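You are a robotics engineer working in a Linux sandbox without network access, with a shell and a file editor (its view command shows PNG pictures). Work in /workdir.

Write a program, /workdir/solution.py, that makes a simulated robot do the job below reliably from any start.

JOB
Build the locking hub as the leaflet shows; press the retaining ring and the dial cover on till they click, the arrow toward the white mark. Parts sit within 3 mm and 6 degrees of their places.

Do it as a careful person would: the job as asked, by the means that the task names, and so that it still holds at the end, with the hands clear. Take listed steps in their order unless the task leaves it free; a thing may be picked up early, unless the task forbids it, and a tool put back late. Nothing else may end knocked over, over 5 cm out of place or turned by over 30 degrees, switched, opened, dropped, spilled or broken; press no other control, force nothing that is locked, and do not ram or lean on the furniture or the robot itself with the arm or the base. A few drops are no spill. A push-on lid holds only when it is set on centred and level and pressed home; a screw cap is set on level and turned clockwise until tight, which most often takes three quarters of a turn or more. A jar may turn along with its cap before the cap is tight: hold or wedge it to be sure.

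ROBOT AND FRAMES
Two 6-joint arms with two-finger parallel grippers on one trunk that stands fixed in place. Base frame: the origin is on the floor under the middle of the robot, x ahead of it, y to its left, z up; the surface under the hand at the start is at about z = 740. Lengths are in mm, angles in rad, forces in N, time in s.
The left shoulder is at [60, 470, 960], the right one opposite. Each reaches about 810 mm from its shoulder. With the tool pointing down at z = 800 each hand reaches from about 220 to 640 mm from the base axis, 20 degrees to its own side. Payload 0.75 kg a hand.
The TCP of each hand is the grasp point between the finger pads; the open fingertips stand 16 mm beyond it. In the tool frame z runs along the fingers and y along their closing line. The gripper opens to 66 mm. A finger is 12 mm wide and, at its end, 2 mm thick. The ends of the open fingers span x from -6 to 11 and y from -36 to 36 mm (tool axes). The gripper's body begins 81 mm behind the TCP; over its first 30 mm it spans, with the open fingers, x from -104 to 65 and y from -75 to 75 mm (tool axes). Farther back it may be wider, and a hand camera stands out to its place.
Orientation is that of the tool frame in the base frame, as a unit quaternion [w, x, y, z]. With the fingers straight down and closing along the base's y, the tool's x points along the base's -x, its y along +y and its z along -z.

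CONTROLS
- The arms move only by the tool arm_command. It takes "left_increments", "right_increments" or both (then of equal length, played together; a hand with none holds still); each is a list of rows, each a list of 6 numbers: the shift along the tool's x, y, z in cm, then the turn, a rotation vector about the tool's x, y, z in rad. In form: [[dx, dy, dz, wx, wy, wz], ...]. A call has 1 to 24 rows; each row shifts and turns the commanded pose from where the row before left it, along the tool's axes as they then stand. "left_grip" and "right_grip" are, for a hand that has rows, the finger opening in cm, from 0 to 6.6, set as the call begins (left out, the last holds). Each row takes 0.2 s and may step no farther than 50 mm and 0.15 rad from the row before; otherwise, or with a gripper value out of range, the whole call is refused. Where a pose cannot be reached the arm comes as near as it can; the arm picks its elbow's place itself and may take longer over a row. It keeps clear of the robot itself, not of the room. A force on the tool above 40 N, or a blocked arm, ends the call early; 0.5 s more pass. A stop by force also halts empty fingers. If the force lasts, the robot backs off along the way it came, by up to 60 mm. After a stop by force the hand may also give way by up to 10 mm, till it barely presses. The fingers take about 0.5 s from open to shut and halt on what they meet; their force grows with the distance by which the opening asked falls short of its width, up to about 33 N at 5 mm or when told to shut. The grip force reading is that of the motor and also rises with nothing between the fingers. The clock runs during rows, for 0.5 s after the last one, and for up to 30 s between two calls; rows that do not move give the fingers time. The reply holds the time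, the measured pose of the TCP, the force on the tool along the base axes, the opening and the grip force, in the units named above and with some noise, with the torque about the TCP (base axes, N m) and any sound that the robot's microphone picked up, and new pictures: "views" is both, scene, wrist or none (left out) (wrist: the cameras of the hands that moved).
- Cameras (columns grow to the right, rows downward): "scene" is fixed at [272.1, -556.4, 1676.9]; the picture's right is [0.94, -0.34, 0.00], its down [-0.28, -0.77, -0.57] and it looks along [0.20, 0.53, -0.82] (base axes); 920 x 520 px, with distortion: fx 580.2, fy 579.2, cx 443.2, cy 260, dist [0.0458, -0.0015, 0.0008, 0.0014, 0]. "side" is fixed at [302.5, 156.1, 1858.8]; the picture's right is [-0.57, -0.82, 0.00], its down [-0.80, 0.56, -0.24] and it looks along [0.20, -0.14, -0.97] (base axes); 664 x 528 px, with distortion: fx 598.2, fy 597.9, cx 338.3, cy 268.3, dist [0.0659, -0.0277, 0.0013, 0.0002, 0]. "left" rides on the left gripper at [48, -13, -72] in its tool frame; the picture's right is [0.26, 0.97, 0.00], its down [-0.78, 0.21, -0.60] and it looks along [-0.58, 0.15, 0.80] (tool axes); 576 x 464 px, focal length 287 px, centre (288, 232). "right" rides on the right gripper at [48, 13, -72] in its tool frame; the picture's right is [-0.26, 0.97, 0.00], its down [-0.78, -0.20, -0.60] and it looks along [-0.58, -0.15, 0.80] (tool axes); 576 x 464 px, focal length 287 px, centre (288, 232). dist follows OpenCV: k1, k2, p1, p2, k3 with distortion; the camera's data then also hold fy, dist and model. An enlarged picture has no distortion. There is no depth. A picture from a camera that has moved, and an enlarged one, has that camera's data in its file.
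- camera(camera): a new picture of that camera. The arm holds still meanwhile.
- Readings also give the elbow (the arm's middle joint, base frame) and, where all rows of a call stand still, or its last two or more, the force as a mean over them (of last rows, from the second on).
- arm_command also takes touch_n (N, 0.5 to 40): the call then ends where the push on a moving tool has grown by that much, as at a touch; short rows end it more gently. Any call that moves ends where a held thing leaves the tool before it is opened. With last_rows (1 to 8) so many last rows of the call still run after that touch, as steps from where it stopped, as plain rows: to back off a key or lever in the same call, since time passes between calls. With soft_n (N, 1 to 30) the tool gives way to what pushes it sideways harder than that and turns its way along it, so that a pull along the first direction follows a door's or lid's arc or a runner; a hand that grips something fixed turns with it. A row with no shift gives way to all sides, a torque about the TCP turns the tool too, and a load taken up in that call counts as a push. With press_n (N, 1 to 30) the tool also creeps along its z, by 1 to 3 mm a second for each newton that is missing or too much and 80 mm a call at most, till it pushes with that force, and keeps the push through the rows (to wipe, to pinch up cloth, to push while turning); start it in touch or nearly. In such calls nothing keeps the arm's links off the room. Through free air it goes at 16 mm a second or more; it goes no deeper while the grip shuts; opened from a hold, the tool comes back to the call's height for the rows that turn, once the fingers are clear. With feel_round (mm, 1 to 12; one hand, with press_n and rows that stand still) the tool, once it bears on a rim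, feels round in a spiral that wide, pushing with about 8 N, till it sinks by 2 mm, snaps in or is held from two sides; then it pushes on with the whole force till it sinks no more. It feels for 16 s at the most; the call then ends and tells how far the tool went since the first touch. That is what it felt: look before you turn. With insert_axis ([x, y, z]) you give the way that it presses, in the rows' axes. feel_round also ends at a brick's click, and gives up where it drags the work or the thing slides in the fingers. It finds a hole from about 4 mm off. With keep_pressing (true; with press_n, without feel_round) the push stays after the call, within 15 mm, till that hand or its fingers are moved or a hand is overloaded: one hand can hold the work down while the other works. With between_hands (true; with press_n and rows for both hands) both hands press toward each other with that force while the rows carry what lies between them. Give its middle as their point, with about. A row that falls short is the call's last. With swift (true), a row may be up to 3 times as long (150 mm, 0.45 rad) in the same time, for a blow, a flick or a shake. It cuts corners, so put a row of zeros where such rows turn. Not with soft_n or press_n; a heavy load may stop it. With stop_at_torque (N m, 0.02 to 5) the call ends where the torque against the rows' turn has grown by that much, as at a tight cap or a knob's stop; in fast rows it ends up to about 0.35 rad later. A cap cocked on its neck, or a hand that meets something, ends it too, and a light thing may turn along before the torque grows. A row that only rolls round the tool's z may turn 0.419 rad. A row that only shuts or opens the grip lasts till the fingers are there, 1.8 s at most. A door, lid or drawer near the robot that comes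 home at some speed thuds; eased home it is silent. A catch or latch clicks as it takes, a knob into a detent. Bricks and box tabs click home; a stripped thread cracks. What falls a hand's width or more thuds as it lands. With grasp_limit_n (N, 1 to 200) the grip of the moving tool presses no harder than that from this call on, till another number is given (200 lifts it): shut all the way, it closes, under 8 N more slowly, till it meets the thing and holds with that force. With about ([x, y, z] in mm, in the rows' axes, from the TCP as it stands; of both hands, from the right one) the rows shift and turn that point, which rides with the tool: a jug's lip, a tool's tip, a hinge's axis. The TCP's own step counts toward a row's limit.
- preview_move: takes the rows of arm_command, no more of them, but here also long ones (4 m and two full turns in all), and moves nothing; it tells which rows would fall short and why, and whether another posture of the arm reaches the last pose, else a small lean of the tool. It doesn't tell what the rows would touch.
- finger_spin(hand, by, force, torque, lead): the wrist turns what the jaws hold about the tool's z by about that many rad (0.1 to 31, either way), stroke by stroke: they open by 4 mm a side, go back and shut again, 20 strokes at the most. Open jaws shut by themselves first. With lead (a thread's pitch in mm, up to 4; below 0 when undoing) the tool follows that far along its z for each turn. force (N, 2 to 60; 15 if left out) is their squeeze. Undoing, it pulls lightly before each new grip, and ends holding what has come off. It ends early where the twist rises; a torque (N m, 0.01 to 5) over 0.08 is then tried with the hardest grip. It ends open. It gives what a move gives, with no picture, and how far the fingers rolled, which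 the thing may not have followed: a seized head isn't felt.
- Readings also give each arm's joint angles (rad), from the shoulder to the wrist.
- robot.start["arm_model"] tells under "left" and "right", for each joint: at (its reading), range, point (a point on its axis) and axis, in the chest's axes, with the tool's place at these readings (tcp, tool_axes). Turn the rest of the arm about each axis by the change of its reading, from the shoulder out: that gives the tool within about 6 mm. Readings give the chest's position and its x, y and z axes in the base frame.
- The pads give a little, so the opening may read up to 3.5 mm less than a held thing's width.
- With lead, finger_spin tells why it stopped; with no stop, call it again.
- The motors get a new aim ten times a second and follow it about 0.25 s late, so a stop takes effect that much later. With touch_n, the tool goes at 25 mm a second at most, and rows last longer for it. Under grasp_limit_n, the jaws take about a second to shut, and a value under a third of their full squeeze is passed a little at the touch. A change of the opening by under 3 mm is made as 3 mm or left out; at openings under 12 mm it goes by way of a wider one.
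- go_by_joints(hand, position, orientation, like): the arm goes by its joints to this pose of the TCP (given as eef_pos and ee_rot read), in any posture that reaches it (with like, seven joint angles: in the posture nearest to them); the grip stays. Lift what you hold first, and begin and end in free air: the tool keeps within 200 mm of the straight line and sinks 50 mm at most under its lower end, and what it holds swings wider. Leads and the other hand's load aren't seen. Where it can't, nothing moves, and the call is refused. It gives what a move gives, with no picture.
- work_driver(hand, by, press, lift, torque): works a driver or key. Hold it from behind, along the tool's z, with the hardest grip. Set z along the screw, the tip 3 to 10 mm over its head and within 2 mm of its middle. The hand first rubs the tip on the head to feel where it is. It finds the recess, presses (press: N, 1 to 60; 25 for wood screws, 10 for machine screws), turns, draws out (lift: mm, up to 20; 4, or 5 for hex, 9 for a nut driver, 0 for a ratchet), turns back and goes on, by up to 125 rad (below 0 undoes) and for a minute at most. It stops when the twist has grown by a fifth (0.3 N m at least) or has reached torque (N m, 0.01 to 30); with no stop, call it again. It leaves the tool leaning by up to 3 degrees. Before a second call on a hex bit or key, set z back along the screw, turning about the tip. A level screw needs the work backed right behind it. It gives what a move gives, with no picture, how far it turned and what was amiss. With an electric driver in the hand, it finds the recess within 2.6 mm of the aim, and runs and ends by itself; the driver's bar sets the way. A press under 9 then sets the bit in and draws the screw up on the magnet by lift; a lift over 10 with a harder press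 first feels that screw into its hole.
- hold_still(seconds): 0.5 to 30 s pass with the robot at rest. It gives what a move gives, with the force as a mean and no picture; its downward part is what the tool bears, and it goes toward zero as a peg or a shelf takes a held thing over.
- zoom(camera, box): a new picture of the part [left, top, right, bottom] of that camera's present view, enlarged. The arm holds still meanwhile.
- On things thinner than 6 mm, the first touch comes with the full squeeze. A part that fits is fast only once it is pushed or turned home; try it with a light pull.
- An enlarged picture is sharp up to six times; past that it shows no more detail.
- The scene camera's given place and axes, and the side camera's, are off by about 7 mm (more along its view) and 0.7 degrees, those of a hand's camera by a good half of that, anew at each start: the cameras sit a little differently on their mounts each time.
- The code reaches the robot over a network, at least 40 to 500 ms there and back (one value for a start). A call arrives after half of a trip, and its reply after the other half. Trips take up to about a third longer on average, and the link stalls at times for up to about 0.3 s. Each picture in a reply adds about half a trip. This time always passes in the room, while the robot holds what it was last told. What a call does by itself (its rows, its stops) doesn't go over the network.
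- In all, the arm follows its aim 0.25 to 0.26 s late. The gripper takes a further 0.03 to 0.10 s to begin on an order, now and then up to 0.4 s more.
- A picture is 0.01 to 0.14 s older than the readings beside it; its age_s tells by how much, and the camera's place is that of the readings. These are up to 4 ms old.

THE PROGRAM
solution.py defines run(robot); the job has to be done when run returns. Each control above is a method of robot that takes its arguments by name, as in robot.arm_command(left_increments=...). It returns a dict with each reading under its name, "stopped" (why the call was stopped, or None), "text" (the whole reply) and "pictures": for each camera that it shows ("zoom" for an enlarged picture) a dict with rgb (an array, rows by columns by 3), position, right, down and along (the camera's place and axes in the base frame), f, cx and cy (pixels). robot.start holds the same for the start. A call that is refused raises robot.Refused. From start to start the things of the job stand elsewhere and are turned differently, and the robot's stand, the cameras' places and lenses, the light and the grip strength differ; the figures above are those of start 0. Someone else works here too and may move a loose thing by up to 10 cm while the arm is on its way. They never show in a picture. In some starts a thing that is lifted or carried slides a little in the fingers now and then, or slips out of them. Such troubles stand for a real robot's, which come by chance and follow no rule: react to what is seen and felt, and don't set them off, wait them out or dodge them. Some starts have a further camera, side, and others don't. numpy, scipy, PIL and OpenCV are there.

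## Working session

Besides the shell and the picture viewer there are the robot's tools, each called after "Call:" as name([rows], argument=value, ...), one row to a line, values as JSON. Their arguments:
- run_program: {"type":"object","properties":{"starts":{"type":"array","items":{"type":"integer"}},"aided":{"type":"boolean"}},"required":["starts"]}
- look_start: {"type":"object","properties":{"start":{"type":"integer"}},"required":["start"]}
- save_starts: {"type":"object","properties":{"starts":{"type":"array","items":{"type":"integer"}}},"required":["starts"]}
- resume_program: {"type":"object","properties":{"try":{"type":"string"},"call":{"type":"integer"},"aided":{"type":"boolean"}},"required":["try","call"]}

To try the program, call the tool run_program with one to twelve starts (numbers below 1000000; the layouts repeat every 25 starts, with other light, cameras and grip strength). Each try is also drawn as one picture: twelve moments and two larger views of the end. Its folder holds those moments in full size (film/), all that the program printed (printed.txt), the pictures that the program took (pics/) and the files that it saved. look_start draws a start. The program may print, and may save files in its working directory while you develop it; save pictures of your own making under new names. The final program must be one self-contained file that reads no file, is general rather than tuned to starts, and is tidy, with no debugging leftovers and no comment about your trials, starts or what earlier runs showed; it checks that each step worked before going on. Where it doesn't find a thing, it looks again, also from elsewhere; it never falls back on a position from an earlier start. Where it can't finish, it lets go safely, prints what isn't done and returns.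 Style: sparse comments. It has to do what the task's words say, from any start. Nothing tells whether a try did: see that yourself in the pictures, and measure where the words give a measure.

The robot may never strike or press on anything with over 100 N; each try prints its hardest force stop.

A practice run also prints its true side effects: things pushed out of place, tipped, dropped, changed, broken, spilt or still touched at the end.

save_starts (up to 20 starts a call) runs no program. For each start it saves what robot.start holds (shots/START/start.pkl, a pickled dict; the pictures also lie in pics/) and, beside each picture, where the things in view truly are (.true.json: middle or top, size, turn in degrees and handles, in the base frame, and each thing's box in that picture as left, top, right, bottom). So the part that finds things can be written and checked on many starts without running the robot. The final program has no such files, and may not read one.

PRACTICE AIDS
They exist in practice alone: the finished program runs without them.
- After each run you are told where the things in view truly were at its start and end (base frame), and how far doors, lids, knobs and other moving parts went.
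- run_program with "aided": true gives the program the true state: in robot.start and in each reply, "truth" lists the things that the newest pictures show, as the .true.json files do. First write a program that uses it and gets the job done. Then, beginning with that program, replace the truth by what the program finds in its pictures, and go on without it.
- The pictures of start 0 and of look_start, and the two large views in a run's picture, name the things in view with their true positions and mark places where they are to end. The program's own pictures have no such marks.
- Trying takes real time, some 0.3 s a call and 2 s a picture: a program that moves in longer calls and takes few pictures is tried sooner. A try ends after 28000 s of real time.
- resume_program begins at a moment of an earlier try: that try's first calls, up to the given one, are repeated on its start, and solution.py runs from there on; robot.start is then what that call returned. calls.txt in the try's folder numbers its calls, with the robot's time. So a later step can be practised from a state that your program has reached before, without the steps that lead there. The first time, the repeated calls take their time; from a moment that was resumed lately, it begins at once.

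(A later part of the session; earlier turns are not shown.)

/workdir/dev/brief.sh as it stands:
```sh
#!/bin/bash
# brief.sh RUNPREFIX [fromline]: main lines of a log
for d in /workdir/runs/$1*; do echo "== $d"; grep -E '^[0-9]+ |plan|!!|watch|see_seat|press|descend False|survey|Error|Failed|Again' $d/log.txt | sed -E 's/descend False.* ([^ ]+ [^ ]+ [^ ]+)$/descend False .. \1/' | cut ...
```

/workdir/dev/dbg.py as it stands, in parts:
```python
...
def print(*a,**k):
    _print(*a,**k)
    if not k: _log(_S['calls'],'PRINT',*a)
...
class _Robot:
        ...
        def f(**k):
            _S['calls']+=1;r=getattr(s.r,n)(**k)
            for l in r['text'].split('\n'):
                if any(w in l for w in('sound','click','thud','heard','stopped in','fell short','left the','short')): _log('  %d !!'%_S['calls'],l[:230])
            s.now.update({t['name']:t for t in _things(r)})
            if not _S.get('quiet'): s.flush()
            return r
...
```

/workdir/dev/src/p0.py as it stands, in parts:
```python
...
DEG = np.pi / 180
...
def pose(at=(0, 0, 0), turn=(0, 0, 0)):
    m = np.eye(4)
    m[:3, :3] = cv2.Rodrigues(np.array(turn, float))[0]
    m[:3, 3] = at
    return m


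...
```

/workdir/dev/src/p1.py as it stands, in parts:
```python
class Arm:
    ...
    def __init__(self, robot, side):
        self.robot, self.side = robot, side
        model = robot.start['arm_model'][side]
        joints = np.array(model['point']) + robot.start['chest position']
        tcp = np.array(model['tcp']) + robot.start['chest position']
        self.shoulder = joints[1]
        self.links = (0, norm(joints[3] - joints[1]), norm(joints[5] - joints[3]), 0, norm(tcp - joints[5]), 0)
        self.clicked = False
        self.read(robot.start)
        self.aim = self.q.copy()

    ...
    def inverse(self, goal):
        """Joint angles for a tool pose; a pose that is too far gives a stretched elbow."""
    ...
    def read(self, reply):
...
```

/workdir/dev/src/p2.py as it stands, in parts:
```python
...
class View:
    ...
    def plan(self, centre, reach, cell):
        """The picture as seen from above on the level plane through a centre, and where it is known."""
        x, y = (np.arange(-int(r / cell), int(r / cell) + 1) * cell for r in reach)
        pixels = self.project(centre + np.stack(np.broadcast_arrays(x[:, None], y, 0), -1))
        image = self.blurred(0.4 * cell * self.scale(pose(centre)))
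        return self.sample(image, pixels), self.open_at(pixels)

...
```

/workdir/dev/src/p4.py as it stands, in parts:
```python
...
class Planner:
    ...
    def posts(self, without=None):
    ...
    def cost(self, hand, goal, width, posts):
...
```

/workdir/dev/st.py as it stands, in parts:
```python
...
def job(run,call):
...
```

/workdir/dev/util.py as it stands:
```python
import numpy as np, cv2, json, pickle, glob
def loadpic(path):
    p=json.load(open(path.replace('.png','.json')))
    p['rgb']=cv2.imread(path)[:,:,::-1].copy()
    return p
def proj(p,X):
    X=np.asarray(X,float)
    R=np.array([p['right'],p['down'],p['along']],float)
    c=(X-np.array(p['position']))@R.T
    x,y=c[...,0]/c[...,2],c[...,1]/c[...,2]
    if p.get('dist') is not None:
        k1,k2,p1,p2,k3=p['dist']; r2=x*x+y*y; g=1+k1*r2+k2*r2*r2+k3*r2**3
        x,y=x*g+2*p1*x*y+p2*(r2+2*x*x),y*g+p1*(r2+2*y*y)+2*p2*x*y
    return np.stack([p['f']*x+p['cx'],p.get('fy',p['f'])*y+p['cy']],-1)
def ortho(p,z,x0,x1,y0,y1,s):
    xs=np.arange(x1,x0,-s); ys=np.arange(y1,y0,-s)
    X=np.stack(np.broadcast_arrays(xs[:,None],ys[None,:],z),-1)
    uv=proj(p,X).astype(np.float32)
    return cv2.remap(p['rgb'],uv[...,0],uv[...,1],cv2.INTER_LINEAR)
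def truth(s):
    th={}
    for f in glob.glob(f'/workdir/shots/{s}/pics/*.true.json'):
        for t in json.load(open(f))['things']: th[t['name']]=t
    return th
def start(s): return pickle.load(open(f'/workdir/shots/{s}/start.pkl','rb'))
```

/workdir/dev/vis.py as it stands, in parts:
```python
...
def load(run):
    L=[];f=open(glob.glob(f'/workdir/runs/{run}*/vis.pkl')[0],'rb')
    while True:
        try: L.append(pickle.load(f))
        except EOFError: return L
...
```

```bash
cd /workdir/dev/src; cat p5.py
```

```text
FIELDS = [(x, y) for x in (370, 630) for y in (-440, -100, 240)]
RETRIES = [(0, 0, 0), (0, 0, 0), (0.8, 0, 1.5), (-0.8, 0, -1.5), (0, 0.8, -1.5), (0, -0.8, 1.5)]
EASIEST_FIRST = (COVER, RETURN_SPRING, DIAL_SPRING, WASHER, RING, CUP, CLUTCH, GEAR)


class Scout(Planner):
    """Finds the hub and the parts."""

    def __init__(self, robot):
        super().__init__({side: Hand(robot, side) for side in ('left', 'right')}, make_parts())
        self.robot, self.right = robot, self.hands['right']
        self.done = []
        self.camera_errors = {}
        self.hub_sag = np.eye(4)

    def park(self, hand, aside=-0.1):
        home = hand.facing(hand.shoulder + (230, aside * hand.shoulder[1], 30), 0)
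        if norm(hand.offset(home)) > 40:
            self.travel(hand, home)

    def use(self, hand):
        for other in self.hands.values():
            if other is not hand:
                self.park(other)

    def viewpoint(self, hand, at, distance, swing=0.0):
        """A pose from which the hand's camera looks down on a point."""
        lean = np.interp(norm(at[:2] - hand.shoulder[:2]), (400, 750), (-5 * DEG, 25 * DEG))
        return hand.facing(at, lean, swing) @ pose((8, 0, -distance))

    def outlooks(self):
        """Ever more views of the table, each with the field that it covers: from the fixed cameras, then from the hands."""
        cameras = [name for name in ('side', 'scene') if name in self.robot.start['pictures']]
        for aside in (-0.1, 0.35):
            for hand in self.hands.values():
                self.park(hand, aside)
            for name in cameras:
                picture = self.robot.start['pictures'][name]
                boxes = [View(picture).box([(x + u, y + v, z) for u in (-170, 170) for v in (-210, 210) for z in (TABLE, TABLE + 50)])
                         for x, y in FIELDS]
                pictures = [self.robot.zoom(camera=name, box=box)['pictures']['zoom'] for box in boxes]
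                error = pose(self.camera_errors.get(name, (0, 0, 0)))
                yield name, [(View(zoom, error, table_colour(picture)), field) for zoom, field in zip(pictures, FIELDS)]
        for y in range(-520, 400, 150):
            hand = self.hands['left' if y > 0 else 'right']
            self.use(hand)
            for x in (330, 480, 630):
                self.travel(hand, self.viewpoint(hand, np.array([x, y, TABLE]), 190))
                hand.grip(66)
                yield None, [(hand.look(), (x + 60, y))]

    def spot(self, shape, height, views, taken=(), doubted=()):
        """The place of a shape in some views, if it shows there."""
        leads = [(fit, view, guess) for view, field in views for fit, guess in view.scan(shape, np.r_[field, height], (150, 190))
                 if all(norm(guess[:2, 3] - place[:2, 3]) > radius for place, radius in taken)]
        best = 0.4 if shape.period else 0.53, None
        for _, view, guess in sorted(leads, key=lambda lead: -lead[0] / (1 + (lead[2][0, 3] > 720)))[:20]:
            score, place = view.locate(shape, guess, 10, (5, 5, 3, 0.12))
            score -= 0.12 * sum(norm((place - other)[:2, 3]) < 20 for other in doubted)
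            if score > best[0] and view.has_colour(shape, place):
                best = score, place
            if best[0] > (0.55 if shape.period else 0.68):
                break
        return best[1]

    def survey(self):
        """Looks for all that has no known place."""
        for camera, views in self.outlooks():
            if self.hub is None or camera and camera not in self.camera_errors:
                self.anchor(camera, views)
            if self.hub is None:
                continue
            for part in sorted(self.parts, key=lambda part: EASIEST_FIRST.index(part.shape)):
                if part.place is None:
                    taken = [(self.hub, 75)] + [(other.place, other.shape.radius) for other in self.parts if other.place is not None]
                    height = TABLE + part.shape.height + (12 if part.shape.height < 6 else 3)
                    part.place = self.spot(part.shape, height, views, taken, part.doubted)
            if camera:
                self.map_board(views)
            if all(part.place is not None for part in self.parts):
                return
        if self.hub is None:
            raise Failed('the hub was not found')

    def anchor(self, camera, views):
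        """Finds the hub, and by it the error of a fixed camera."""
        seen = self.spot(HUB, TABLE + 90, views)
        if seen is not None and self.hub is None:
            self.measure_hub(seen)
        if seen is not None and self.hub is not None and camera:
            self.camera_errors[camera] = (*(self.hub - seen)[:2, 3], 0)
            for view, _ in views:
                view.camera = pose(self.camera_errors[camera]) @ view.camera

    def map_board(self, views):
        for view, field in views:
            image, known = view.plan(np.r_[field, TABLE + 10], (150, 180), 15)
            red, blue = np.moveaxis(chroma(image) - view.table, -1, 0)
            cells = np.argwhere(known & (red < -0.3) & (blue > 0.5) & (image[..., 2] > 60))
            self.board = np.vstack([self.board] + [(*(field + 15 * (cell - (10, 12))), 11, TABLE + 10) for cell in cells])

    def measure_hub(self, guess):
        hand = self.right
        self.use(hand)
        self.travel(hand, self.viewpoint(hand, guess[:3, 3], 110))
        view = hand.look()
        score, place = view.locate(HUB, level(guess), 60, (15, 15, 15, 0.1), heights=(0, 8, -8))
        if score > 0.55:
            place = hand.level_by(place, view)
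            self.hub = max((place @ spin(turn) for turn in sixths(0)), key=lambda m: whiteness(view, m))
            self.hub_sag = hand.sag

    def stack(self):
        return [(part.shape, part.place) for part in self.done]

    def see_hub(self, view, hidden_by=()):
        shape = COVERED_HUB if any(other is COVER for other, _ in hidden_by) else STUDDED_HUB
        score, place = view.locate(shape, self.hub, 12, (5, 5, 5, 0.03), [*hidden_by, *self.stack()], turn=0.05)
        if score < 0.45:
            raise Again('the hub is not in sight')
        self.hub = self.right.level_by(place, view)
        self.hub_sag = self.right.sag

    def seated(self, part):
        return self.hub @ pose((0, 0, part.seat), (0, 0, part.turns[0]))

    def see(self, hand, part, reach, turn=None):
        """Measures a part where it lies."""
        view = hand.look(part.shape.hull(part.place, reach))
        spread, afresh = min(2 + reach / 2, 12), turn is None
        score, place = view.locate(part.shape, part.place, reach, (spread, spread, spread, 0.12 if afresh else 0.04),
                                   turn=turn, heights=(0, 8, -8) if afresh else (0,))
        if score < 0.5 or afresh and score < 0.72 and not view.has_colour(part.shape, place):
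            part.doubted += [part.place] * afresh
            part.place = None
            raise Again(f'the {part.name} is not where it was')
        if part.shape is COVER and afresh:
            place = view.locate(DIAL, place, 2, (0.3, 0.3, 0.3, 0.002))[1]
        place = hand.level_by(place, view) if tilt(place) < (7 if afresh else 3) * DEG else place
        if part.shape in (WASHER, RING) and afresh:
            score, rails = view.locate(RAILS, raised(place, -part.shape.height), 3, (1, 1, 0.5, 0.005), [(part.shape, place)])
            part.ways = ACROSS_RAILS if score > 0.3 else ANY_WAY
            place = place @ spin(heading(inv(place) @ rails))
        part.place = place

    def see_neighbours(self, hand, part):
        for other in self.parts:
            if other is not part and other not in self.done and other.place is not None:
                if norm((other.place - part.place)[:2, 3]) < other.shape.radius + part.shape.radius + 45:
                    view = hand.look(other.shape.hull(other.place, 20))
                    score, place = view.locate(other.shape, other.place, 20, (8, 8, 8, 0.1), [(part.shape, part.place)])
                    other.place = place if score > 0.55 else other.place

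    def see_held(self, hand, view):
        part, grip = hand.held
        others = [(HUB, self.hub)] + self.stack()
        score, place = view.locate(part.shape, hand.at @ grip, 4, (2, 2, 2, 0.05), others, turn=0.06)
        if score < 0.6:
            for angle in (0, -0.2, 0.2, -0.4, 0.4):
                pivoted = hand.at @ pose((0, 0, 12), (0, angle, 0)) @ pose((0, 0, -12)) @ grip
                rival, there = view.locate(part.shape, pivoted, 10, (4, 4, 4, 0.1), others, turn=0.3)
                if rival - 0.12 > score:
                    score, place = rival - 0.12, there
        if score < 0.4:
            raise Again(f'the {part.name} has slipped')
        hand.held = part, inv(hand.at) @ place

    def see_seat(self, part):
        """Where a part lies in the hub, relative to its seat; None if it isn't seen there."""
        hand = self.right
        self.use(hand)
        for swing in (0, 0.5, -0.5):
            self.travel(hand, self.viewpoint(hand, self.hub[:3, 3], 70 + max(0, part.seat), swing))
            hand.grip(66)
            view = hand.look((STUDDED_HUB if part.shape is COVER else HUB).hull(self.hub, 15))
            self.see_hub(view, [(part.shape, self.seated(part))])
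            others = [(HUB, self.hub)] + self.stack()
            score, part.place = 0.55, None
            for height in np.arange(0, part.entry - part.seat + 6, 5):
                rival, there = view.locate(part.shape, raised(self.seated(part), height), 8, (3, 3, 3, 0.08), others, turn=0.1)
                if rival > score and score < 0.7:
                    score, part.place = rival, there
            if part.place is not None:
                return inv(self.seated(part)) @ part.place


class Job(Scout):
    def pick(self, hand, part, grasp):
        def goal(height):
            return raised(part.place @ grasp, height)

        self.travel(hand, goal(part.depth + 34))
        hand.grip(part.opening(grasp))
        self.see(hand, part, 12, 0.1)
        hand.move(goal(part.depth + 15))
        hand.descend(goal(part.depth + 7))
        self.see(hand, part, 5, 0.05)
        hand.descend(goal(0), part.depth, 0.6 if part.width > 60 else 1.0)
        self.see(hand, part, 4, 0.05)
        if -hand.offset(goal(0))[2] < 3.3:
            hand.held = part, inv(hand.at) @ part.place
            hand.grip(0)
            if abs(hand.width + 1.5 - part.span(grasp)) < 3.5:
                hand.rise(30)
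                return self.see_held(hand, hand.look(part.shape.hull(hand.at @ hand.held[1], 8)))
            hand.release(part.opening(grasp))
        part.missed.append(hand.at[:3, 1])
        raise Again(f'the {part.name} was not gripped well')

    def put_down(self, hand, spot):
        part, grip = hand.held
        self.travel(hand, raised(spot, 40) @ inv(grip), raised(spot, 15) @ inv(grip))
        hand.descend(raised(spot, -20) @ inv(grip), firm=5)
        hand.release(part.opening(inv(grip)))
        hand.rise(35)
        part.place, part.missed = level(part.place), []
        part.ways = ANY_WAY if part.ways is ACROSS_RAILS else part.ways

    def set_aside(self, hand):
        part, grip = hand.held
        posts = self.posts(part)
        spots = [pose((x, y, TABLE + part.shape.height), (0, 0, turn)) for x, y in self.free_spots(part, posts) for turn in ANY_WAY]
        self.put_down(hand, min(spots, key=lambda spot: self.cost(hand, spot @ inv(grip), 66, posts)))

    def fetch(self, part):
        """Ends with the part in the right hand, held so that it can go in."""
        for _ in range(4):
            hand = self.plan(part)[0]
            self.use(hand)
            self.travel(hand, self.viewpoint(hand, part.place[:3, 3], 100))
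            hand.grip(66)
            self.see(hand, part, 50)
            self.see_neighbours(hand, part)
            hand, grasp, spot = self.plan(part)
            self.use(hand)
            if part.shape is COVER and spot is None:
                # The cover will hide the hub, so that is measured first in the same posture.
                self.travel(hand, raised(self.hub, part.entry + 10) @ grasp)
                self.see_hub(hand.look(STUDDED_HUB.hull(self.hub)))
            self.pick(hand, part, grasp)
            if spot is None:
                return
            self.put_down(hand, spot)
        raise Again(f'the {part.name} was not brought to the hub')

    def watch(self):
        """Measures the hub and the held part in one picture; gives the part's pose in the hub's frame."""
        hand = self.right
        part, grip = hand.held
        view = hand.look(np.vstack([apply(self.hub, circle(55, 0)[:, :3]), part.shape.hull(hand.at @ grip, 5)]))
        self.see_held(hand, view)
        if part.shape is not COVER:
            self.see_hub(view, [(part.shape, hand.at @ hand.held[1])])
        return inv(self.hub) @ hand.at @ hand.held[1]

    def insert(self, part):
        hand = self.right
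        turn = self.best_turn(part, inv(hand.held[1]))[1]
        hand.sag = self.hub_sag
        shift = np.eye(4)

        def goal(height):
            return self.hub @ pose((0, 0, height), (0, 0, turn)) @ shift @ inv(hand.held[1])

        self.travel(hand, goal(part.entry + 34))
        for x, y, twist in RETRIES:
            shift = pose((x, y, 0), (0, 0, twist * DEG))
            self.watch()
            if strain(hand, goal(part.entry)) > 40:
                break
            hand.move(goal(part.entry + 16))
            hand.descend(goal(part.entry + 7))
            self.watch()
            hand.descend(goal(part.release), part.entry - part.release, firm=7.5)
            now = self.watch()
            if now[2, 3] < part.release + 3 and tilt(now) < 8 * DEG:
                if part.shape is COVER:
                    self.press(part)
                hand.release(hand.width + 6)
                return hand.rise(35)
            hand.rise(part.entry + 30 - now[2, 3])
        raise Again(f'the {part.name} does not go in')

    def push(self, part):
        """Presses a part down with the fingertips."""
        hand = self.right
        hand.grip(part.push)
        over = raised(self.hub, part.handle)
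        grasp = min((part.grasp(way, lean) for way in ANY_WAY for lean in LEANS[LEANS >= 0]),
                    key=lambda g: strain(hand, raised(over, part.seat) @ g))
        tips = apply(grasp, [(x, 0, 16) for x in (-1.45, 8.1)])
        grasp = pose(-tips[tips[:, 2].argmin()]) @ grasp
        self.travel(hand, raised(over, max(0, (part.place - self.hub)[2, 3]) + 22) @ grasp)
        if part.shape is not COVER:
            self.see_hub(hand.look(HUB.hull(self.hub, 15)), [(part.shape, part.place)])
        hand.descend(raised(self.hub, part.handle + part.seat - 4) @ grasp, 10, firm=8)
        if part.clicks:
            self.press(part)
        hand.rise(35)

    def press(self, part):
        hand = self.right
        for force in (10, 15, 20, 24, 28, 31, 34, 35):
            if hand.clicked or hand.reply['stopped']:
                break
            hand.press(force)

    def is_home(self, part):
        """Checks a part that is in the hub, and pushes it down if it sits too high."""
        if part.shape is RING and not self.right.clicked:
            self.push(part)
        for pushes in range(3):
            off = self.see_seat(part)
            if off is None or norm(off[:2, 3]) > 5:
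                return False
            last = pushes == 2 or part.push is None
            level_with_seat = abs(off[2, 3]) < (3 if last else 2) and tilt(off) < (6 if last else 3) * DEG
            if level_with_seat and (self.right.clicked or not part.clicks):
                part.place = self.seated(part)
                return True
            if last:
                return False
            self.push(part)

    def recover(self):
        for hand in self.hands.values():
            if hand.tool[2, 3] < TABLE + 170:
                hand.rise(40)
            if hand.held:
                self.set_aside(hand)

    def fit(self, part):
        self.right.clicked = False
        for attempt in range(8):
            try:
                if attempt:
                    self.recover()
                if part.place is None:
                    self.survey()
                if part.place is None:
                    raise Failed(f'the {part.name} was not found')
                self.fetch(part)
                self.insert(part)
                if self.is_home(part):
                    return
                print(f'the {part.name} is not home')
            except Again as trouble:
                print(trouble)
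        raise Failed(f'the {part.name} could not be fitted')

    def build(self):
        self.survey()
        for part in self.parts[len(self.done):]:
            self.fit(part)
            self.done.append(part)
        self.park(self.right)


def brightness(view, place, points):
    pixels = view.project(apply(place, points))
    return np.where(view.open_at(pixels), view.sample(view.blurred(1), pixels).min(1), np.nan)


def whiteness(view, hub):
    """How much the white mark stands out on the hub's side where this pose has it."""
    if apply(inv(hub), view.eye)[0] < 60:
        return 0
    stripe, left, right = (np.median(brightness(view, hub, [(50 * np.cos(a), 50 * np.sin(a), -z) for z in range(4, 24, 2)]))
                           for a in (0, 0.16, -0.16))
    return np.nan_to_num(stripe - max(left, right))


def run(robot):
    Job(robot).build()
```

```bash
cd /workdir/dev; cat dbg.py st.py vis.py ed.py; cat lib.py; ls ../runs | tail -20
```

```text
import pickle,functools,time,os,traceback
np.set_printoptions(precision=2,suppress=True,linewidth=170)
_VIS=[];_S={'n':0,'job':None,'calls':0}
_NAMES={id(v):k for k,v in list(globals().items()) if isinstance(v,Shape)}
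def _log(*a):
    with open('log.txt','a') as f: print(*a,file=f)
_loc=View.locate
def _locate(self,shape,guess,reach,spread,others=(),**k):
    t=time.time();s,m=_loc(self,shape,guess,reach,spread,others,**k)
    if not hasattr(self,'png'): self.png=cv2.imencode('.jpg',self.image.astype(np.uint8),[1,98,cv2.IMWRITE_JPEG_SAMPLING_FACTOR,cv2.IMWRITE_JPEG_SAMPLING_FACTOR_444])[1]
    d={a:b for a,b in self.__dict__.items() if a not in('image','clear','cache')};d['clear']=np.packbits(self.clear)
    with open('vis.pkl','ab') as f: pickle.dump(dict(view=d,shape=_NAMES[id(shape)],guess=guess,reach=reach,spread=spread,others=[(_NAMES[id(a)],b) for a,b in others],k=k,score=s,place=m,call=_S['calls']),f)
    if 'mute' in _S: _S['mute'].append('%.2f'%s);_S['n']+=1;return s,m
    _log('   v%d %s r%g %.2f'%(_S['n'],_NAMES[id(shape)],reach,s),m[:3,3].round(1),'d',(m-guess)[:3,3].round(1),'tilt',(m[:2,2]/DEG).round(1),'yaw %.1f %.1fs'%(heading(m)/DEG,time.time()-t));_S['n']+=1
    return s,m
View.locate=_locate
def _wrap(cls,name,post=None):
    f=getattr(cls,name)
    def g(self,*a,**k):
        if post is None: _log('%d'%_S['calls'],name,*[getattr(x,'name',getattr(x,'side','')) for x in a])
        c=_S['calls'];r=f(self,*a,**k)
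        if post: _log('  %d'%_S['calls'],name,'(%d)'%(_S['calls']-c),post(self,r,*a))
        return r
    setattr(cls,name,g)
def _pose(m): return '%s tilt %s yaw %.1f'%(m[:3,3].round(1),(m[:2,2]/DEG).round(1),heading(m)/DEG)
_wrap(Job,'see_seat',lambda s,r,p:'None' if r is None else _pose(r))
_print=print
def print(*a,**k):
    _print(*a,**k)
    if not k: _log(_S['calls'],'PRINT',*a)
for _n in ('pick','put_down','insert','push','recover','survey','fit'):
    if hasattr(Job,_n): _wrap(Job,_n)
def _surv(s,r):
    T=s.robot.truth;return 'hub %s board %d '%(s.hub[:3,3].round(),len(s.board))+' '.join('%s %s'%(p.name.split()[0],None if p.place is None else (p.place[:2,3]-(T[p.name]['centre'][:2] if p.name in T else 0)).round()) for p in s.parts)
_wrap(Job,'survey',_surv)
_spot=Scout.spot
def _sp(s,*a):
    _S['mute']=[];r=_spot(s,*a);m=_S.pop('mute');_S.setdefault('sp',[]).append('%s %s'%(_NAMES[id(a[0])],'/'.join(m)))
    return r
Scout.spot=_sp
_mb=Scout.map_board
def _mbb(s,v): _mb(s,v);_log('  spot',_S['n'],*_S.pop('sp',[]))
Scout.map_board=_mbb
def _watch(s,r):
    p=s.right.held[0];t=s.robot.truth.get(p.name)
    if t:
        m=s.hub@r;sh=p.shape;c=apply(m,(0,0,(sh.tubes[:,5].max()-sh.height)/2));ray=c-apply(s.right.at,(48,13,-72))
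        with open('bias.txt','a') as f: print(p.name.replace(' ','_'),*(c-s.hub[:3,3]).round(2),*t['centre'],*ray.round(1),file=f)
    return _pose(r)
_wrap(Job,'watch',_watch)
_wrap(Planner,'plan',lambda s,r,p:'%s lean %.0f q %s spot %s'%(r[0].side,np.arccos(-r[1][2,2])/DEG,r[0].inverse(p.place@r[1]),None if r[2] is None else r[2][:2,3]))
_wrap(Hand,'calibrate',lambda s,r,*a:s.mount)
_TR=[]
_de=Hand.descend;_st=Arm.steer
def _descend(s,g,*a,**k):
    _S['g']=g;_TR[:]=['%.1f,%.1f,%.0f'%tuple(-s.offset(g))];_S['quiet']=1;r=_de(s,g,*a,**k);_S['quiet']=0
    _log('  %d descend'%_S['calls'],r,' '.join(_TR));s.robot.flush();return r
def _steer(s,*a):
    _st(s,*a);_TR.append('%.1f,%.1f,%.0f'%tuple(-s.offset(_S['g']))+('(F%.0f)'%s.force[2] if s.force[2]>4.5 else ''))
Hand.descend=_descend;Arm.steer=_steer
_wrap(Arm,'press',lambda s,r,f:'%s F %s at %s %s'%(f,s.mean_force(),s.tool[:3,3],s.reply['stopped']))
_wrap(Arm,'grip',lambda s,r,w:'%.0f -> %.1f'%(w,s.width))
class _Robot:
    def __init__(s,r): s.r=r;s.start=r.start;s.Refused=r.Refused;s.now={};s.truth={t['name']:t for t in _things(r.start)}
    def flush(s):
        for t in s.now.values():
            o=s.truth.get(t['name']);k=lambda t:(t.get('centre',t.get('middle')),t.get('yaw'),t.get('tilt'))
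            if o and k(o)!=k(t): _log('      T',t['name'],*k(t))
            s.truth[t['name']]=t
    def __getattr__(s,n):
        def f(**k):
            _S['calls']+=1;r=getattr(s.r,n)(**k)
            for l in r['text'].split('\n'):
                if any(w in l for w in('sound','click','thud','heard','stopped in','fell short','left the','short')): _log('  %d !!'%_S['calls'],l[:230])
            s.now.update({t['name']:t for t in _things(r)})
            if not _S.get('quiet'): s.flush()
            return r
        return f
def _things(r):
    t=r.get('truth') or []
    return t.get('things',[]) if isinstance(t,dict) else t
def _save(job):
    r=job.right.reply if job.right.reply['time_s']>=job.hands['left'].reply['time_s'] else job.hands['left'].reply
    J={k:v for k,v in job.__dict__.items() if k not in('robot','right','hands','parts','done','survey')}
    d=dict(J=J,done=len(job.done),calls=_S['calls'],parts=[(p.place,p.ways is ACROSS_RAILS) for p in job.parts],start=job.robot.start,
           hands={s:{k:v for k,v in h.__dict__.items() if k in('aim','sag','mount')} for s,h in job.hands.items()})
    pickle.dump(d,open('state_%d.pkl'%_S['calls'],'wb'))
_fit=Job.fit
def _fit2(s,p):
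    if p is s.parts[len(s.done)]: _save(s)
    return _fit(s,p)
Job.fit=_fit2
_init=Scout.__init__
def _init2(s,robot):
    d=_S.get('state')
    if d is None: return _init(s,robot)
    now=robot.start;robot.start=d['start'];_init(s,robot);s.__dict__.update(d['J']);s.done=s.parts[:d['done']];_S['calls']=d['calls']
    for p,(m,r) in zip(s.parts,d['parts']):
        p.place=m
        if r: p.ways=ACROSS_RAILS
    for k,h in s.hands.items(): h.read(now);h.__dict__.update(d['hands'][k])
    sv=s.survey
    def once(): s.survey=sv
    s.survey=once
Scout.__init__=_init2
_run=run
def run(robot):
    if robot.start['time_s']>0: _S['state']=pickle.load(open(open('/workdir/dev/resume.txt').read().strip(),'rb'))
    try: _run(_Robot(robot))
    except Exception: _log(traceback.format_exc());print(traceback.format_exc()[-400:])
from lib import *
import pickle
class FR:
    def __init__(s,st): s.start=st
def job(run,call):
    d=pickle.load(open(glob.glob(f'/workdir/runs/{run}*/state_{call}.pkl')[0],'rb'))
    s=Job(FR(d['start']));s.__dict__.update(d['J']);s.done=s.parts[:d['done']]
    for p,(m,r) in zip(s.parts,d['parts']):
        p.place=m
        if r: p.ways=ACROSS_RAILS
    for k,h in s.hands.items(): h.__dict__.update(d['hands'][k])
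    return s
from lib import *
def load(run):
    L=[];f=open(glob.glob(f'/workdir/runs/{run}*/vis.pkl')[0],'rb')
    while True:
        try: L.append(pickle.load(f))
        except EOFError: return L
def view(r):
    v=View.__new__(View);v.__dict__.update(r['view']);v.image=cv2.imdecode(v.png,1).astype(np.float32);v.cache={}
    v.clear=np.unpackbits(v.clear)[:v.image.shape[0]*v.image.shape[1]].reshape(v.image.shape[:2]);return v
def oth(r): return [(globals()[a],b) for a,b in r['others']]
def show(r,n,place=None):
    return draw(view(r),[(globals()[r['shape']],r['place'] if place is None else place,oth(r))],text='%s %s %.2f'%(n,r['shape'],r['score']))
if __name__=='__main__':
    L=load(sys.argv[1]);ids=[]
    for a in sys.argv[2:]:
        ids+=list(range(int(a.split(':')[0]),int(a.split(':')[1])+1)) if ':' in a else [int(a)]
    ids=[i for i in ids if i<len(L)]
    sheet([show(L[i],i) for i in ids],min(4,len(ids)) if len(ids)>6 else min(3,len(ids)),320 if len(ids)>6 else 440)
def sub(f,a,b):
    s=open(f).read();assert s.count(a)==1,(f,a,s.count(a));open(f,'w').write(s.replace(a,b))
def cut(f,a,b,new=''):
    s=open(f).read();assert s.count(a)==1,(f,a,s.count(a));i=s.index(a);j=s.index(b,i+1) if b else len(s);open(f,'w').write(s[:i]+new+s[j:])
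import glob,os,sys,time
sys.path.insert(0,'/workdir/dev')
from util import loadpic,truth,start,json,pickle
for _f in sorted(glob.glob('/workdir/dev/src/p*.py')): exec(compile(open(_f).read(),_f,'exec'))
np.set_printoptions(precision=2,suppress=True,linewidth=170)
def draw(v,items,k=1.0,text=''):
    im=cv2.resize(np.clip(v.image,0,255).astype(np.uint8)[:,:,::-1],None,fx=k,fy=k,interpolation=cv2.INTER_CUBIC).copy()
    for n,(sh,pl,oth) in enumerate(items):
        for u in v.project(apply(pl,sh.edges[v.shown(sh,pl,oth),:3])): cv2.circle(im,tuple((((u+.5)*k-.5)*16).astype(int)),16,[(255,0,255),(255,255,0),(0,0,255)][n%3],-1,cv2.LINE_AA,4)
    cv2.putText(im,text,(4,16),0,.5,(0,0,0),3);cv2.putText(im,text,(4,16),0,.5,(255,255,255),1)
    return im
def sheet(ims,cols,h=330,out='/workdir/pics/m.png'):
    ims=[cv2.resize(i,(int(i.shape[1]*h/i.shape[0]),h),interpolation=cv2.INTER_AREA) for i in ims]
    rows=[np.hstack(ims[i:i+cols]) for i in range(0,len(ims),cols)];W=max(r.shape[1] for r in rows)
    cv2.imwrite(out,np.vstack([np.pad(r,((0,0),(0,W-r.shape[1]),(0,0))) for r in rows]))
024_start0
025_start0
026_start0
027_start0
028_start0
029_start0
030_start0
031_start0
032_start0
033_start0
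034_start1
034_start2
034_start3
034_start4
035_start2
035_start4
035_start5
035_start7
035_start8
035_start9
```

```bash
cd /workdir/dev; ./brief.sh 035_start2 | head -60; ./brief.sh 035_start8 | head -40; ls ../runs/035_start2 ../runs/035_start8 ../runs/035_start9 | grep -v png; python3 - <<'E'
from lib import *
for s in range(20):
    try: T=truth(s)
    except Exception as e: print(s,e);continue
    if s==0: print(type(T), T if not isinstance(T,dict) else list(T.items())[0])
E
```

```text
== /workdir/runs/035_start2
0 survey
  11 survey (11) hub [ 561. -154.  828.] board 212 thrust [ 2. -2.] drive [ 5. -6.] retaining [ 3. -2.] return [-0. -8.] clutch [-1. -5.] cam [ 0. -5.
11 fit thrust washer
  11 plan (0) left lean 20 q [-0.46 -0.41  0.85 -0.28  1.35 -0.9 ] spot [300.  40.]
  15 plan (0) left lean 0 q [-0.57 -0.59  1.14  0.    1.02 -0.14] spot [300. -20.]
15 pick left thrust washer 
33 put_down left 
  37 descend False .. -0.1,1.0,23 -0.2,1.4,20(F10) -0.0,1.0,20(F9)
  39 plan (0) right lean 14 q [ 1.01 -0.64  1.33  0.27  0.73 -1.01] spot None
  45 plan (0) right lean 14 q [ 1.13 -0.66  1.38 -0.23  0.66  0.77] spot None
45 pick right thrust washer 
  58 descend False .. -0.0,-0.5,2 -0.1,-0.6,2(F6) 0.1,-0.5,2(F11)
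62 insert thrust washer
  64 watch (1) [ 1.8 -0.3 33.6] tilt [-0.4  0.9] yaw 120.5
  70 watch (1) [-1.  -0.3 15.4] tilt [ 0.3 -0.7] yaw 120.1
  77 watch (1) [ 0.3  0.2 -4.6] tilt [ 0.4 -1.3] yaw 120.1
  82 see_seat (3) [-0.2 -0.5 -0.5] tilt [0.1 0.2] yaw 0.0
82 fit drive gear
    hand = self.plan(part)[0]
  File "solution.py", line 796, in plan
    raise Failed(f'the {part.name} is out of reach')
<run_path>.Failed: the drive gear is out of reach
82 PRINT  in fit
    hand = self.plan(part)[0]
  File "solution.py", line 796, in plan
    raise Failed(f'the {part.name} is out of reach')
<run_path>.Failed: the drive gear is out of reach
== /workdir/runs/035_start8
0 survey
  17 survey (17) hub [ 561. -152.  826.] board 351 thrust [3. 2.] drive [8. 4.] retaining [3. 1.] return [4. 0.] clutch [-0. -1.] cam [-4. -2.] dial [
17 fit thrust washer
  17 plan (0) left lean 10 q [-0.63 -0.42  0.82 -0.07  1.32 -0.61] spot [300.  60.]
  21 plan (0) left lean 0 q [-0.64 -0.57  1.09 -0.    1.05 -0.48] spot [360.  20.]
21 pick left thrust washer 
40 put_down left 
  44 descend False .. 1.6,0.0,28 0.3,0.8,25 0.4,0.6,25(F6)
  46 plan (0) right lean 14 q [ 1.02 -0.5   1.03  0.01  0.8  -0.02] spot None
  52 plan (0) right lean 14 q [ 1.01 -0.52  1.09  0.01  0.75 -0.03] spot None
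52 pick right thrust washer 
  64 descend False .. -0.8,-0.4,5 0.3,0.8,3 0.4,0.8,2(F7)
68 insert thrust washer
  70 watch (1) [ 0.   0.8 38.4] tilt [0.3 0.2] yaw 104.9
  74 watch (1) [ 1.3 -1.  15.7] tilt [0.2 0.1] yaw 105.5
  82 watch (1) [ 0.2 -0.5 -3.8] tilt [ 1.5 -0.1] yaw 105.6
  87 see_seat (3) [-1.6 -0.4 -0.3] tilt [0.9 0.4] yaw 0.0
87 fit drive gear
    hand = self.plan(part)[0]
  File "solution.py", line 796, in plan
    raise Failed(f'the {part.name} is out of reach')
<run_path>.Failed: the drive gear is out of reach
87 PRINT  in fit
    hand = self.plan(part)[0]
  File "solution.py", line 796, in plan
    raise Failed(f'the {part.name} is out of reach')
<run_path>.Failed: the drive gear is out of reach
../runs/035_start2:
bias.txt
calls.txt
film
log.txt
pics
printed.txt
solution.py
state_11.pkl
state_82.pkl
vis.pkl

../runs/035_start8:
bias.txt
calls.txt
film
log.txt
pics
printed.txt
solution.py
state_17.pkl
state_87.pkl
vis.pkl

../runs/035_start9:
bias.txt
calls.txt
film
log.txt
pics
printed.txt
solution.py
state_11.pkl
state_245.pkl
state_341.pkl
state_380.pkl
state_418.pkl
state_458.pkl
state_494.pkl
state_84.pkl
vis.pkl
<class 'dict'> ('thrust washer', {'name': 'thrust washer', 'centre': [539.0, 275.0, 762.0], 'size': [54.0, 54.0, 4.0], 'yaw': -65.0, 'tilt': 0, 'foot_top_z': [760.0, 764.0], 'box': [324, 234, 353, 257]})
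```

```bash
cd /workdir/dev; python3 - <<'E'
from lib import *
for s in range(20):
    T=truth(s); st=start(s)
    sh={k:np.array(st['arm_model'][k]['point'][1])+st['chest position'] for k in('left','right')}
    if s==0: print(sh, list(T))
    o=[]
    for n,t in T.items():
        c=np.array(t.get('centre',t.get('middle',[0,0,0])))
        d=min(norm(c[:2]-v[:2]) for v in sh.values())
        if n=='drive gear' or d>640 and 'leaf' not in n or t.get('tilt',0)>2: o.append('%s %s d%.0f t%s'%(n.replace(' ','_'),c.astype(int),d,t.get('tilt')))
    print(s,' | '.join(o))
E
```

```text
{'left': array([ 60. , 469.9, 960. ]), 'right': array([  60. , -470.1,  960. ])} ['thrust washer', 'drive gear', 'return spring', 'dial spring', 'clutch ring', 'cam cup', 'retaining ring', 'dial cover']
0 drive_gear [576 364 759] d527 t16
1 drive_gear [413 -60 753] d541 t0 | return_spring [602 124 757] d643 t0
2 drive_gear [638  89 759] d692 t16
3 drive_gear [ 406 -128  753] d486 t0 | retaining_ring [534 -19 762] d654 t0 | parts_board [583  33 750] d681 t0
4 drive_gear [378  22 753] d549 t0 | return_spring [679 237 755] d661 t15 | dial_cover [ 701 -312  766] d660 t0
5 drive_gear [662 199 761] d660 t21
6 drive_gear [496 215 763] d505 t0
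7 drive_gear [406 143 760] d476 t18 | return_spring [664 148 752] d684 t10
8 drive_gear [732 190 753] d728 t0 | return_spring [614  52 757] d694 t0
9 drive_gear [579 -28 758] d682 t12
10 drive_gear [689 128 753] d716 t0 | dial_cover [ 712 -480  766] d652 t0
11 drive_gear [ 341 -167  753] d413 t0 | return_spring [522 -12 747] d650 t0 | dial_spring [ 710 -210  746] d700 t0
12 drive_gear [647 106 763] d691 t0 | return_spring [432  93 752] d530 t10
13 drive_gear [399  10 753] d571 t0 | dial_spring [ 702 -571  746] d650 t0 | parts_board [580 -10 750] d694 t0
14 drive_gear [ 680 -102  758] d721 t13 | dial_spring [ 688 -288  746] d654 t0 | dial_cover [ 698 -522  766] d640 t0
15 drive_gear [690 124 763] d719 t0
16 drive_gear [572  75 757] d647 t11 | return_spring [675 206 753] d669 t11
17 drive_gear [740 210 753] d728 t0
18 drive_gear [609 247 763] d593 t0
19 drive_gear [499 -36 759] d617 t15
```

View /workdir/start0/pics/000_scene.png

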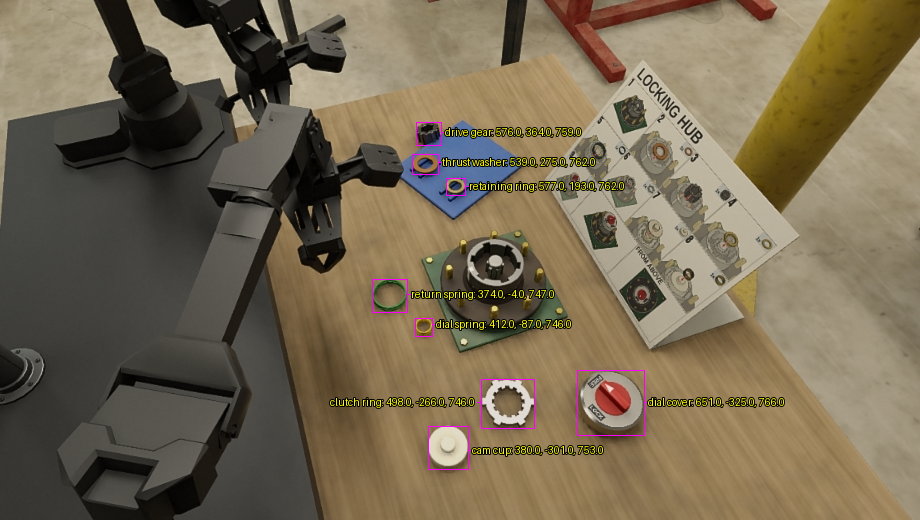

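```bash
cd /workdir/dev; cat > t7.py <<'E'
from st import *
import lib
def rep(s,p):
    t=time.time()
    try:
        h,g,spot=s.plan(p)
    except Failed as e: print('  ',e);return
    G=p.place@g
    print('  ',h.side,'lean %.0f world %.0f cam %s'%(np.arccos(-g[2,2])/DEG,np.arccos(-G[2,2])/DEG,'near' if G[2,0]<0 else 'far'),h.inverse(G),'cost %.1f'%s.cost(h,G,66,s.posts(p)),
      None if spot is None else (spot[:2,3],h.inverse(spot@g),round(s.cost(h,spot@g,66,s.posts(p)),1)),'%.1fs'%(time.time()-t))
if __name__=='__main__':
  for L in ([-44, -37, -29, -20, -10, 0, 8, 14, 19, 24, 29, 34, 39,44,49,54],):
    lib.LEANS=np.array(L)*DEG
    for run,call in (('035_start2',82),('035_start8',87),('035_start9',84),('035_start5',None)):
        if call is None: call=sorted(int(f.split('_')[-1][:-4]) for f in glob.glob(f'/workdir/runs/{run}/state_*'))[1]
        s=job(run,call);p=s.parts[1];print(run,p.place[:3,3],p.place[:3,2]/DEG);rep(s,p)
E
python3 t7.py; python3 -c "
from lib import *
print(start(0)['arm_model']['left']['range'])"; W=220 ./brief.sh 035_start9 | sed -n '/fit drive/,/fit retaining/p'
```

```text
035_start2 [642.63  82.88 766.81] [14.53 -5.78 55.12]
   left lean 49 world 33 cam near [-0.6  -0.21  0.48  0.05  0.71 -0.14] cost 5.1 (array([ 420., -120.]), array([-1.16, -0.27,  0.75,  0.98,  0.57, -1.35]), np.float64(18.0)) 8.6s
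035_start8 [740.36 194.11 774.19] [-0.33 -0.81 57.29]
   left lean 44 world 44 cam near [-0.36 -0.13  0.39 -0.15  0.55  0.23] cost 14.6 (array([400., -60.]), array([-0.81, -0.36,  0.9 , -0.94,  0.83,  1.62]), np.float64(12.1)) 6.3s
035_start9 [581.72 -28.74 768.2 ] [-0.35 12.05 56.01]
   right lean 34 world 27 cam near [ 0.73 -0.19  0.4  -0.11  0.91 -0.09] cost 22.3 None 5.1s
035_start5 [664.86 203.97 769.09] [17.58  8.81 53.82]
   left lean 44 world 29 cam far [-0.42 -0.37  0.79  0.    0.65  2.75] cost 4.6 (array([300., 120.]), array([-1.18, -0.4 ,  0.99,  0.44,  1.63,  0.53]), np.float64(3.2)) 8.2s
[[-3.05433, 3.05433], [-1.81514, 1.22173], [0.0, 0.0], [0.03491, 3.10669], [-3.05433, 3.05433], [-1.8326, 2.19911], [-3.05433, 3.05433]]
84 fit drive gear
  84 plan (0) right lean 34 q [ 0.73 -0.19  0.4  -0.11  0.91 -0.09] spot None
  87 plan (0) right lean 34 q [ 0.72 -0.17  0.38 -0.1   0.91 -0.1 ] spot None
87 pick right drive gear 
  103 descend False .. 1.0,1.4,10 1.0,3.1,10(F5) 0.4,3.7,9(F6)
104 PRINT the drive gear was not gripped well
104 recover
  105 plan (0) left lean 39 q [-0.62 -0.04  0.29 -0.8   0.76  1.05] spot [420. -40.]
  111 plan (0) left lean 29 q [-0.72 -0.11  0.31 -0.23  0.77  0.14] spot [420. -40.]
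111 pick left drive gear 
  124 descend False .. -0.3,-0.1,11 -0.8,0.3,7(F5) -0.1,-0.2,8(F10)
125 PRINT the drive gear was not gripped well
125 recover
  126 plan (0) left lean 39 q [-0.62 -0.03  0.25 -0.77  0.83  1.07] spot [420. -40.]
  129 plan (0) right lean 37 q [ 0.84 -0.17  0.43 -0.54  0.95 -2.38] spot None
131 pick right drive gear 
  149 descend False .. 0.0,1.1,10 0.1,1.2,10 0.3,1.2,10(F6)
150 PRINT the drive gear was not gripped well
150 recover
  151 plan (0) right lean 39 q [ 0.74 -0.17  0.36 -0.17  0.93 -0.03] spot None
  155 plan (0) left lean 39 q [-0.62 -0.06  0.33 -0.83  0.74  1.09] spot [420. -40.]
157 pick left drive gear 
  171 !! left hand out of reach, approached as far as the arm can: row 1 (row 1: joint 2 at its end (1 is at the shoulder); short by 4.0 mm and 0.0 rad)
  175 !! left hand out of reach, approached as far as the arm can: row 2 (row 2: joint 2 at its end (1 is at the shoulder); short by 3.0 mm and 0.0 rad)
  180 !! left hand out of reach, approached as far as the arm can: row 1 (row 1: joint 2 at its end (1 is at the shoulder); short by 3.0 mm and 0.0 rad)
186 put_down left 
  194 descend False .. -0.3,-0.4,22 1.1,-2.4,22 1.3,-2.6,22(F6)
  196 plan (0) right lean 14 q [ 0.85 -0.57  1.12  0.07  0.78 -0.24] spot None
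  202 plan (0) right lean 14 q [ 0.92 -0.49  0.99 -0.23  0.93  0.98] spot None
202 pick right drive gear 
220 insert drive gear
  222 watch (1) [ 0.2  1.1 58.8] tilt [ 0.1 -0.4] yaw -90.0
  228 watch (1) [-0.9 -0.7 37.1] tilt [-0.3 -0. ] yaw -90.1
  240 watch (1) [-0.3  0.   5. ] tilt [-0.1 -0.1] yaw -90.4
  245 see_seat (3) [-0.1  0.2  0.2] tilt [ 0.1 -0. ] yaw -0.3
245 fit retaining ring
```

```bash
cd /workdir/runs/035_start9; sed -n '100,106p' calls.txt | cut -c1-400; sed -n '/^87 pick/,/^105/p' log.txt | cut -c1-260 | head -30; sed -n '/^131 pick/,/^150 rec/p' log.txt | cut -c1-260; ls pics | head -50 | tr '\n' ' '
```

```text
100 176.7 s arm_command
101 178.0 s arm_command
102 179.3 s arm_command
103 180.6 s arm_command
104 181.1 s zoom
105 183.5 s arm_command
106 192.3 s arm_command
87 pick right drive gear 
  89 grip (1) 66 -> 66.0
   v40 GEAR r12 0.82 [585.4 -35.  765.1] d [ 2.1 -6.1 -1. ] tilt [ 0.5 11.6] yaw 2.1 0.1s
  93 descend True -0.5,-1.2,7 -0.6,-1.8,3 -0.5,0.9,-4
   v41 GEAR r5 0.79 [583.9 -31.5 764.9] d [-1.5  3.5 -0.2] tilt [ 0.4 11.6] yaw 2.7 0.1s
  103 descend False 1.0,-2.6,14 0.7,-3.7,15 -0.5,-1.1,15 0.0,-0.7,13 0.4,-0.3,14 0.7,0.1,13 1.0,2.0,11(F5) 1.0,1.4,10 1.0,3.1,10(F5) 0.4,3.7,9(F6)
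   v42 GEAR r4 0.77 [583.5 -30.2 765. ] d [-0.4  1.4  0.1] tilt [ 0.4 11.6] yaw 3.0 0.1s
104 PRINT the drive gear was not gripped well
104 recover
  105 plan (0) left lean 39 q [-0.62 -0.04  0.29 -0.8   0.76  1.05] spot [420. -40.]
  110 grip (1) 66 -> 65.7
   v43 GEAR r50 0.90 [575.  -26.  768.2] d [-8.5  4.1  3.2] tilt [ 1.2 10.1] yaw -0.1 0.1s
  111 plan (0) left lean 29 q [-0.72 -0.11  0.31 -0.23  0.77  0.14] spot [420. -40.]
111 pick left drive gear 
  113 grip (1) 66 -> 65.7
   v44 GEAR r12 0.89 [574.3 -28.6 767.4] d [-0.7 -2.6 -0.8] tilt [ 0.8 10. ] yaw -1.2 0.1s
  118 descend True 0.2,-1.2,10 1.0,-2.4,11 -0.3,0.3,4 -0.5,0.9,-0
   v45 GEAR r5 0.85 [574.3 -29.8 767.6] d [ 0.  -1.2  0.2] tilt [0.8 9.9] yaw -1.3 0.1s
  124 descend False -0.5,2.1,18 1.5,-0.5,19 -0.1,-0.2,13 -0.3,-0.1,11 -0.8,0.3,7(F5) -0.1,-0.2,8(F10)
   v46 GEAR r4 0.81 [574.8 -30.2 767.6] d [ 0.5 -0.4 -0.1] tilt [0.8 9.8] yaw -1.2 0.1s
125 PRINT the drive gear was not gripped well
125 recover
  126 plan (0) left lean 39 q [-0.62 -0.03  0.25 -0.77  0.83  1.07] spot [420. -40.]
  128 grip (1) 66 -> 65.7
   v47 GEAR r50 0.90 [574.9 -27.  768.1] d [0.1 3.2 0.5] tilt [ 1.1 10.2] yaw -0.3 0.1s
  129 plan (0) right lean 37 q [ 0.84 -0.17  0.43 -0.54  0.95 -2.38] spot None
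131 pick right drive gear 
  135 grip (1) 66 -> 66.0
   v48 GEAR r12 0.89 [583.8 -33.5 767.6] d [ 8.9 -6.4 -0.5] tilt [ 2.7 16.6] yaw -0.2 0.1s
  138 descend True 0.5,-1.0,9 -1.2,-3.7,1
131 pick right drive gear 
  135 grip (1) 66 -> 66.0
   v48 GEAR r12 0.89 [583.8 -33.5 767.6] d [ 8.9 -6.4 -0.5] tilt [ 2.7 16.6] yaw -0.2 0.1s
  138 descend True 0.5,-1.0,9 -1.2,-3.7,1
   v49 GEAR r5 0.89 [586.  -33.5 768.4] d [ 2.2 -0.   0.7] tilt [ 2.6 16.6] yaw -0.8 0.1s
  149 descend False -3.4,-3.8,18 -0.7,-0.9,20 -2.1,-0.1,14 -2.0,0.2,11 -1.4,0.3,11 -1.4,0.3,11 -0.2,0.2,13 0.1,0.9,11 0.0,1.1,10 0.1,1.2,10 0.3,1.2,10(F6)
   v50 GEAR r4 0.90 [585.8 -30.6 768.6] d [-0.2  2.9  0.2] tilt [ 2.4 16.4] yaw -0.7 0.1s
150 PRINT the drive gear was not gripped well
150 recover
000_left.json 000_left.png 000_right.json 000_right.png 000_scene.json 000_scene.png 000_side.json 000_side.png 006_zoom.json 006_zoom.png 007_zoom.json 007_zoom.png 008_zoom.json 008_zoom.png 009_zoom.json 009_zoom.png 010_zoom.json 010_zoom.png 011_zoom.json 011_zoom.png 014_right.json 014_right.png 020_zoom.json 020_zoom.png 021_zoom.json 021_zoom.png 025_zoom.json 025_zoom.png 031_zoom.json 031_zoom.png 036_zoom.json 036_zoom.png 039_zoom.json 039_zoom.png 056_zoom.json 056_zoom.png 060_zoom.json 060_zoom.png 067_zoom.json 067_zoom.png 078_zoom.json 078_zoom.png 081_zoom.json 081_zoom.png 084_zoom.json 084_zoom.png 088_zoom.json 088_zoom.png 098_zoom.json 098_zoom.png 
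```

```bash
cd /workdir/dev; cat > t8.py <<'E'
from st import *
from vis import load
s=job('035_start9',84)
L=load('035_start9')
import re
for side,n in(('right',104),('left',125),('right',150),('left',171+12)):
    fs=sorted(glob.glob('/workdir/runs/035_start9/pics/*_zoom.json'))
    for f in fs:
        k=int(os.path.basename(f)[:3])
        if 84<k<215 and n==104:
            j=json.load(open(f))
            for side in('left','right'):
                h=s.hands[side]
                cam=pose(j['position']);cam[:3,:3]=np.c_[j['right'],j['down'],j['along']]
                print(k,list(j.keys()) if k==88 and side=='left' else '',np.array(j['position']));break
E
python3 t8.py; cat ../runs/035_start9/pics/098_zoom.json; sed -n '84,130p' ../runs/035_start9/calls.txt | grep -n zoom
```

```text
88 ['position', 'right', 'down', 'along', 'f', 'cx', 'cy', 'age_s'] [ 502.4 -170.4  915.6]
98  [ 501.9 -170.3  894.2]
104  [ 485.4 -184.9  956.5]
108  [490.1 -87.  910.9]
112  [514.6 -69.8 863.4]
116  [518.8 -75.  831.3]
127  [518.9 -71.3 824.7]
136  [494.3  36.1 889.9]
140  [509.8  25.2 845.1]
145  [511.3  21.9 819. ]
152  [512.3  20.6 809. ]
157  [482.2  37.8 899.4]
165  [564.6 -30.5 893.6]
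168  [576.6 -28.2 878. ]
180  [575.5 -24.4 869.3]
186  [492.2 -90.  913.5]
193  [542.9  48.  811.3]
200  [539.1  49.6 800. ]
{"position": [501.9, -170.3, 894.2], "right": [-0.2756, 0.9613, -0.0004], "down": [0.6373, 0.183, 0.7486], "along": [0.7197, 0.206, -0.663], "f": 433.5, "cx": 305.4, "cy": 350.7, "age_s": 0.042}1:84 146.8 s zoom
4:87 156.2 s zoom
7:90 164.2 s zoom
11:94 168.5 s zoom
21:104 181.1 s zoom
28:111 204.9 s zoom
31:114 213.6 s zoom
36:119 219.5 s zoom
42:125 226.6 s zoom
46:129 236.3 s zoom
```

```bash
cd /workdir/dev; cat > t8.py <<'E'
from st import *
s=job('035_start9',84)
for side,k in(('right',127),('left',152),('right',180)):
    j=json.load(open('/workdir/runs/035_start9/pics/%03d_zoom.json'%k))
    h=s.hands[side]
    cam=pose(j['position']);cam[:3,:3]=np.c_[j['right'],j['down'],j['along']]
    tool=cam@inv(h.lens.camera)
    print(k,tool[:3,3],h.inverse(tool).round(4).tolist())
st=start(0);h=s.hands['left'];st=s.robot.start;h.read(st);print(h.q.tolist(),st['left_joint angles'])
E
python3 t8.py
```

```text
127 [582.87 -28.52 781.13] [0.7275, -0.1571, 0.3147, -0.1084, 0.9703, -0.1212]
152 [573.32 -27.82 782.08] [-0.74, -0.1593, 0.39, -0.1691, 0.6943, 0.1316]
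180 [579.66 -33.15 781.4 ] [0.8381, -0.1381, 0.3445, -0.5905, 1.0067, -2.4531]
[-1.0775542951658488, -0.930234640308567, 0.8126100966718104, -0.0013909940034992228, 1.7027766264966748, -1.0797274481044408] [1.077, 0.445, 0.0, 1.007, 0.002, 1.705, 1.077]
```

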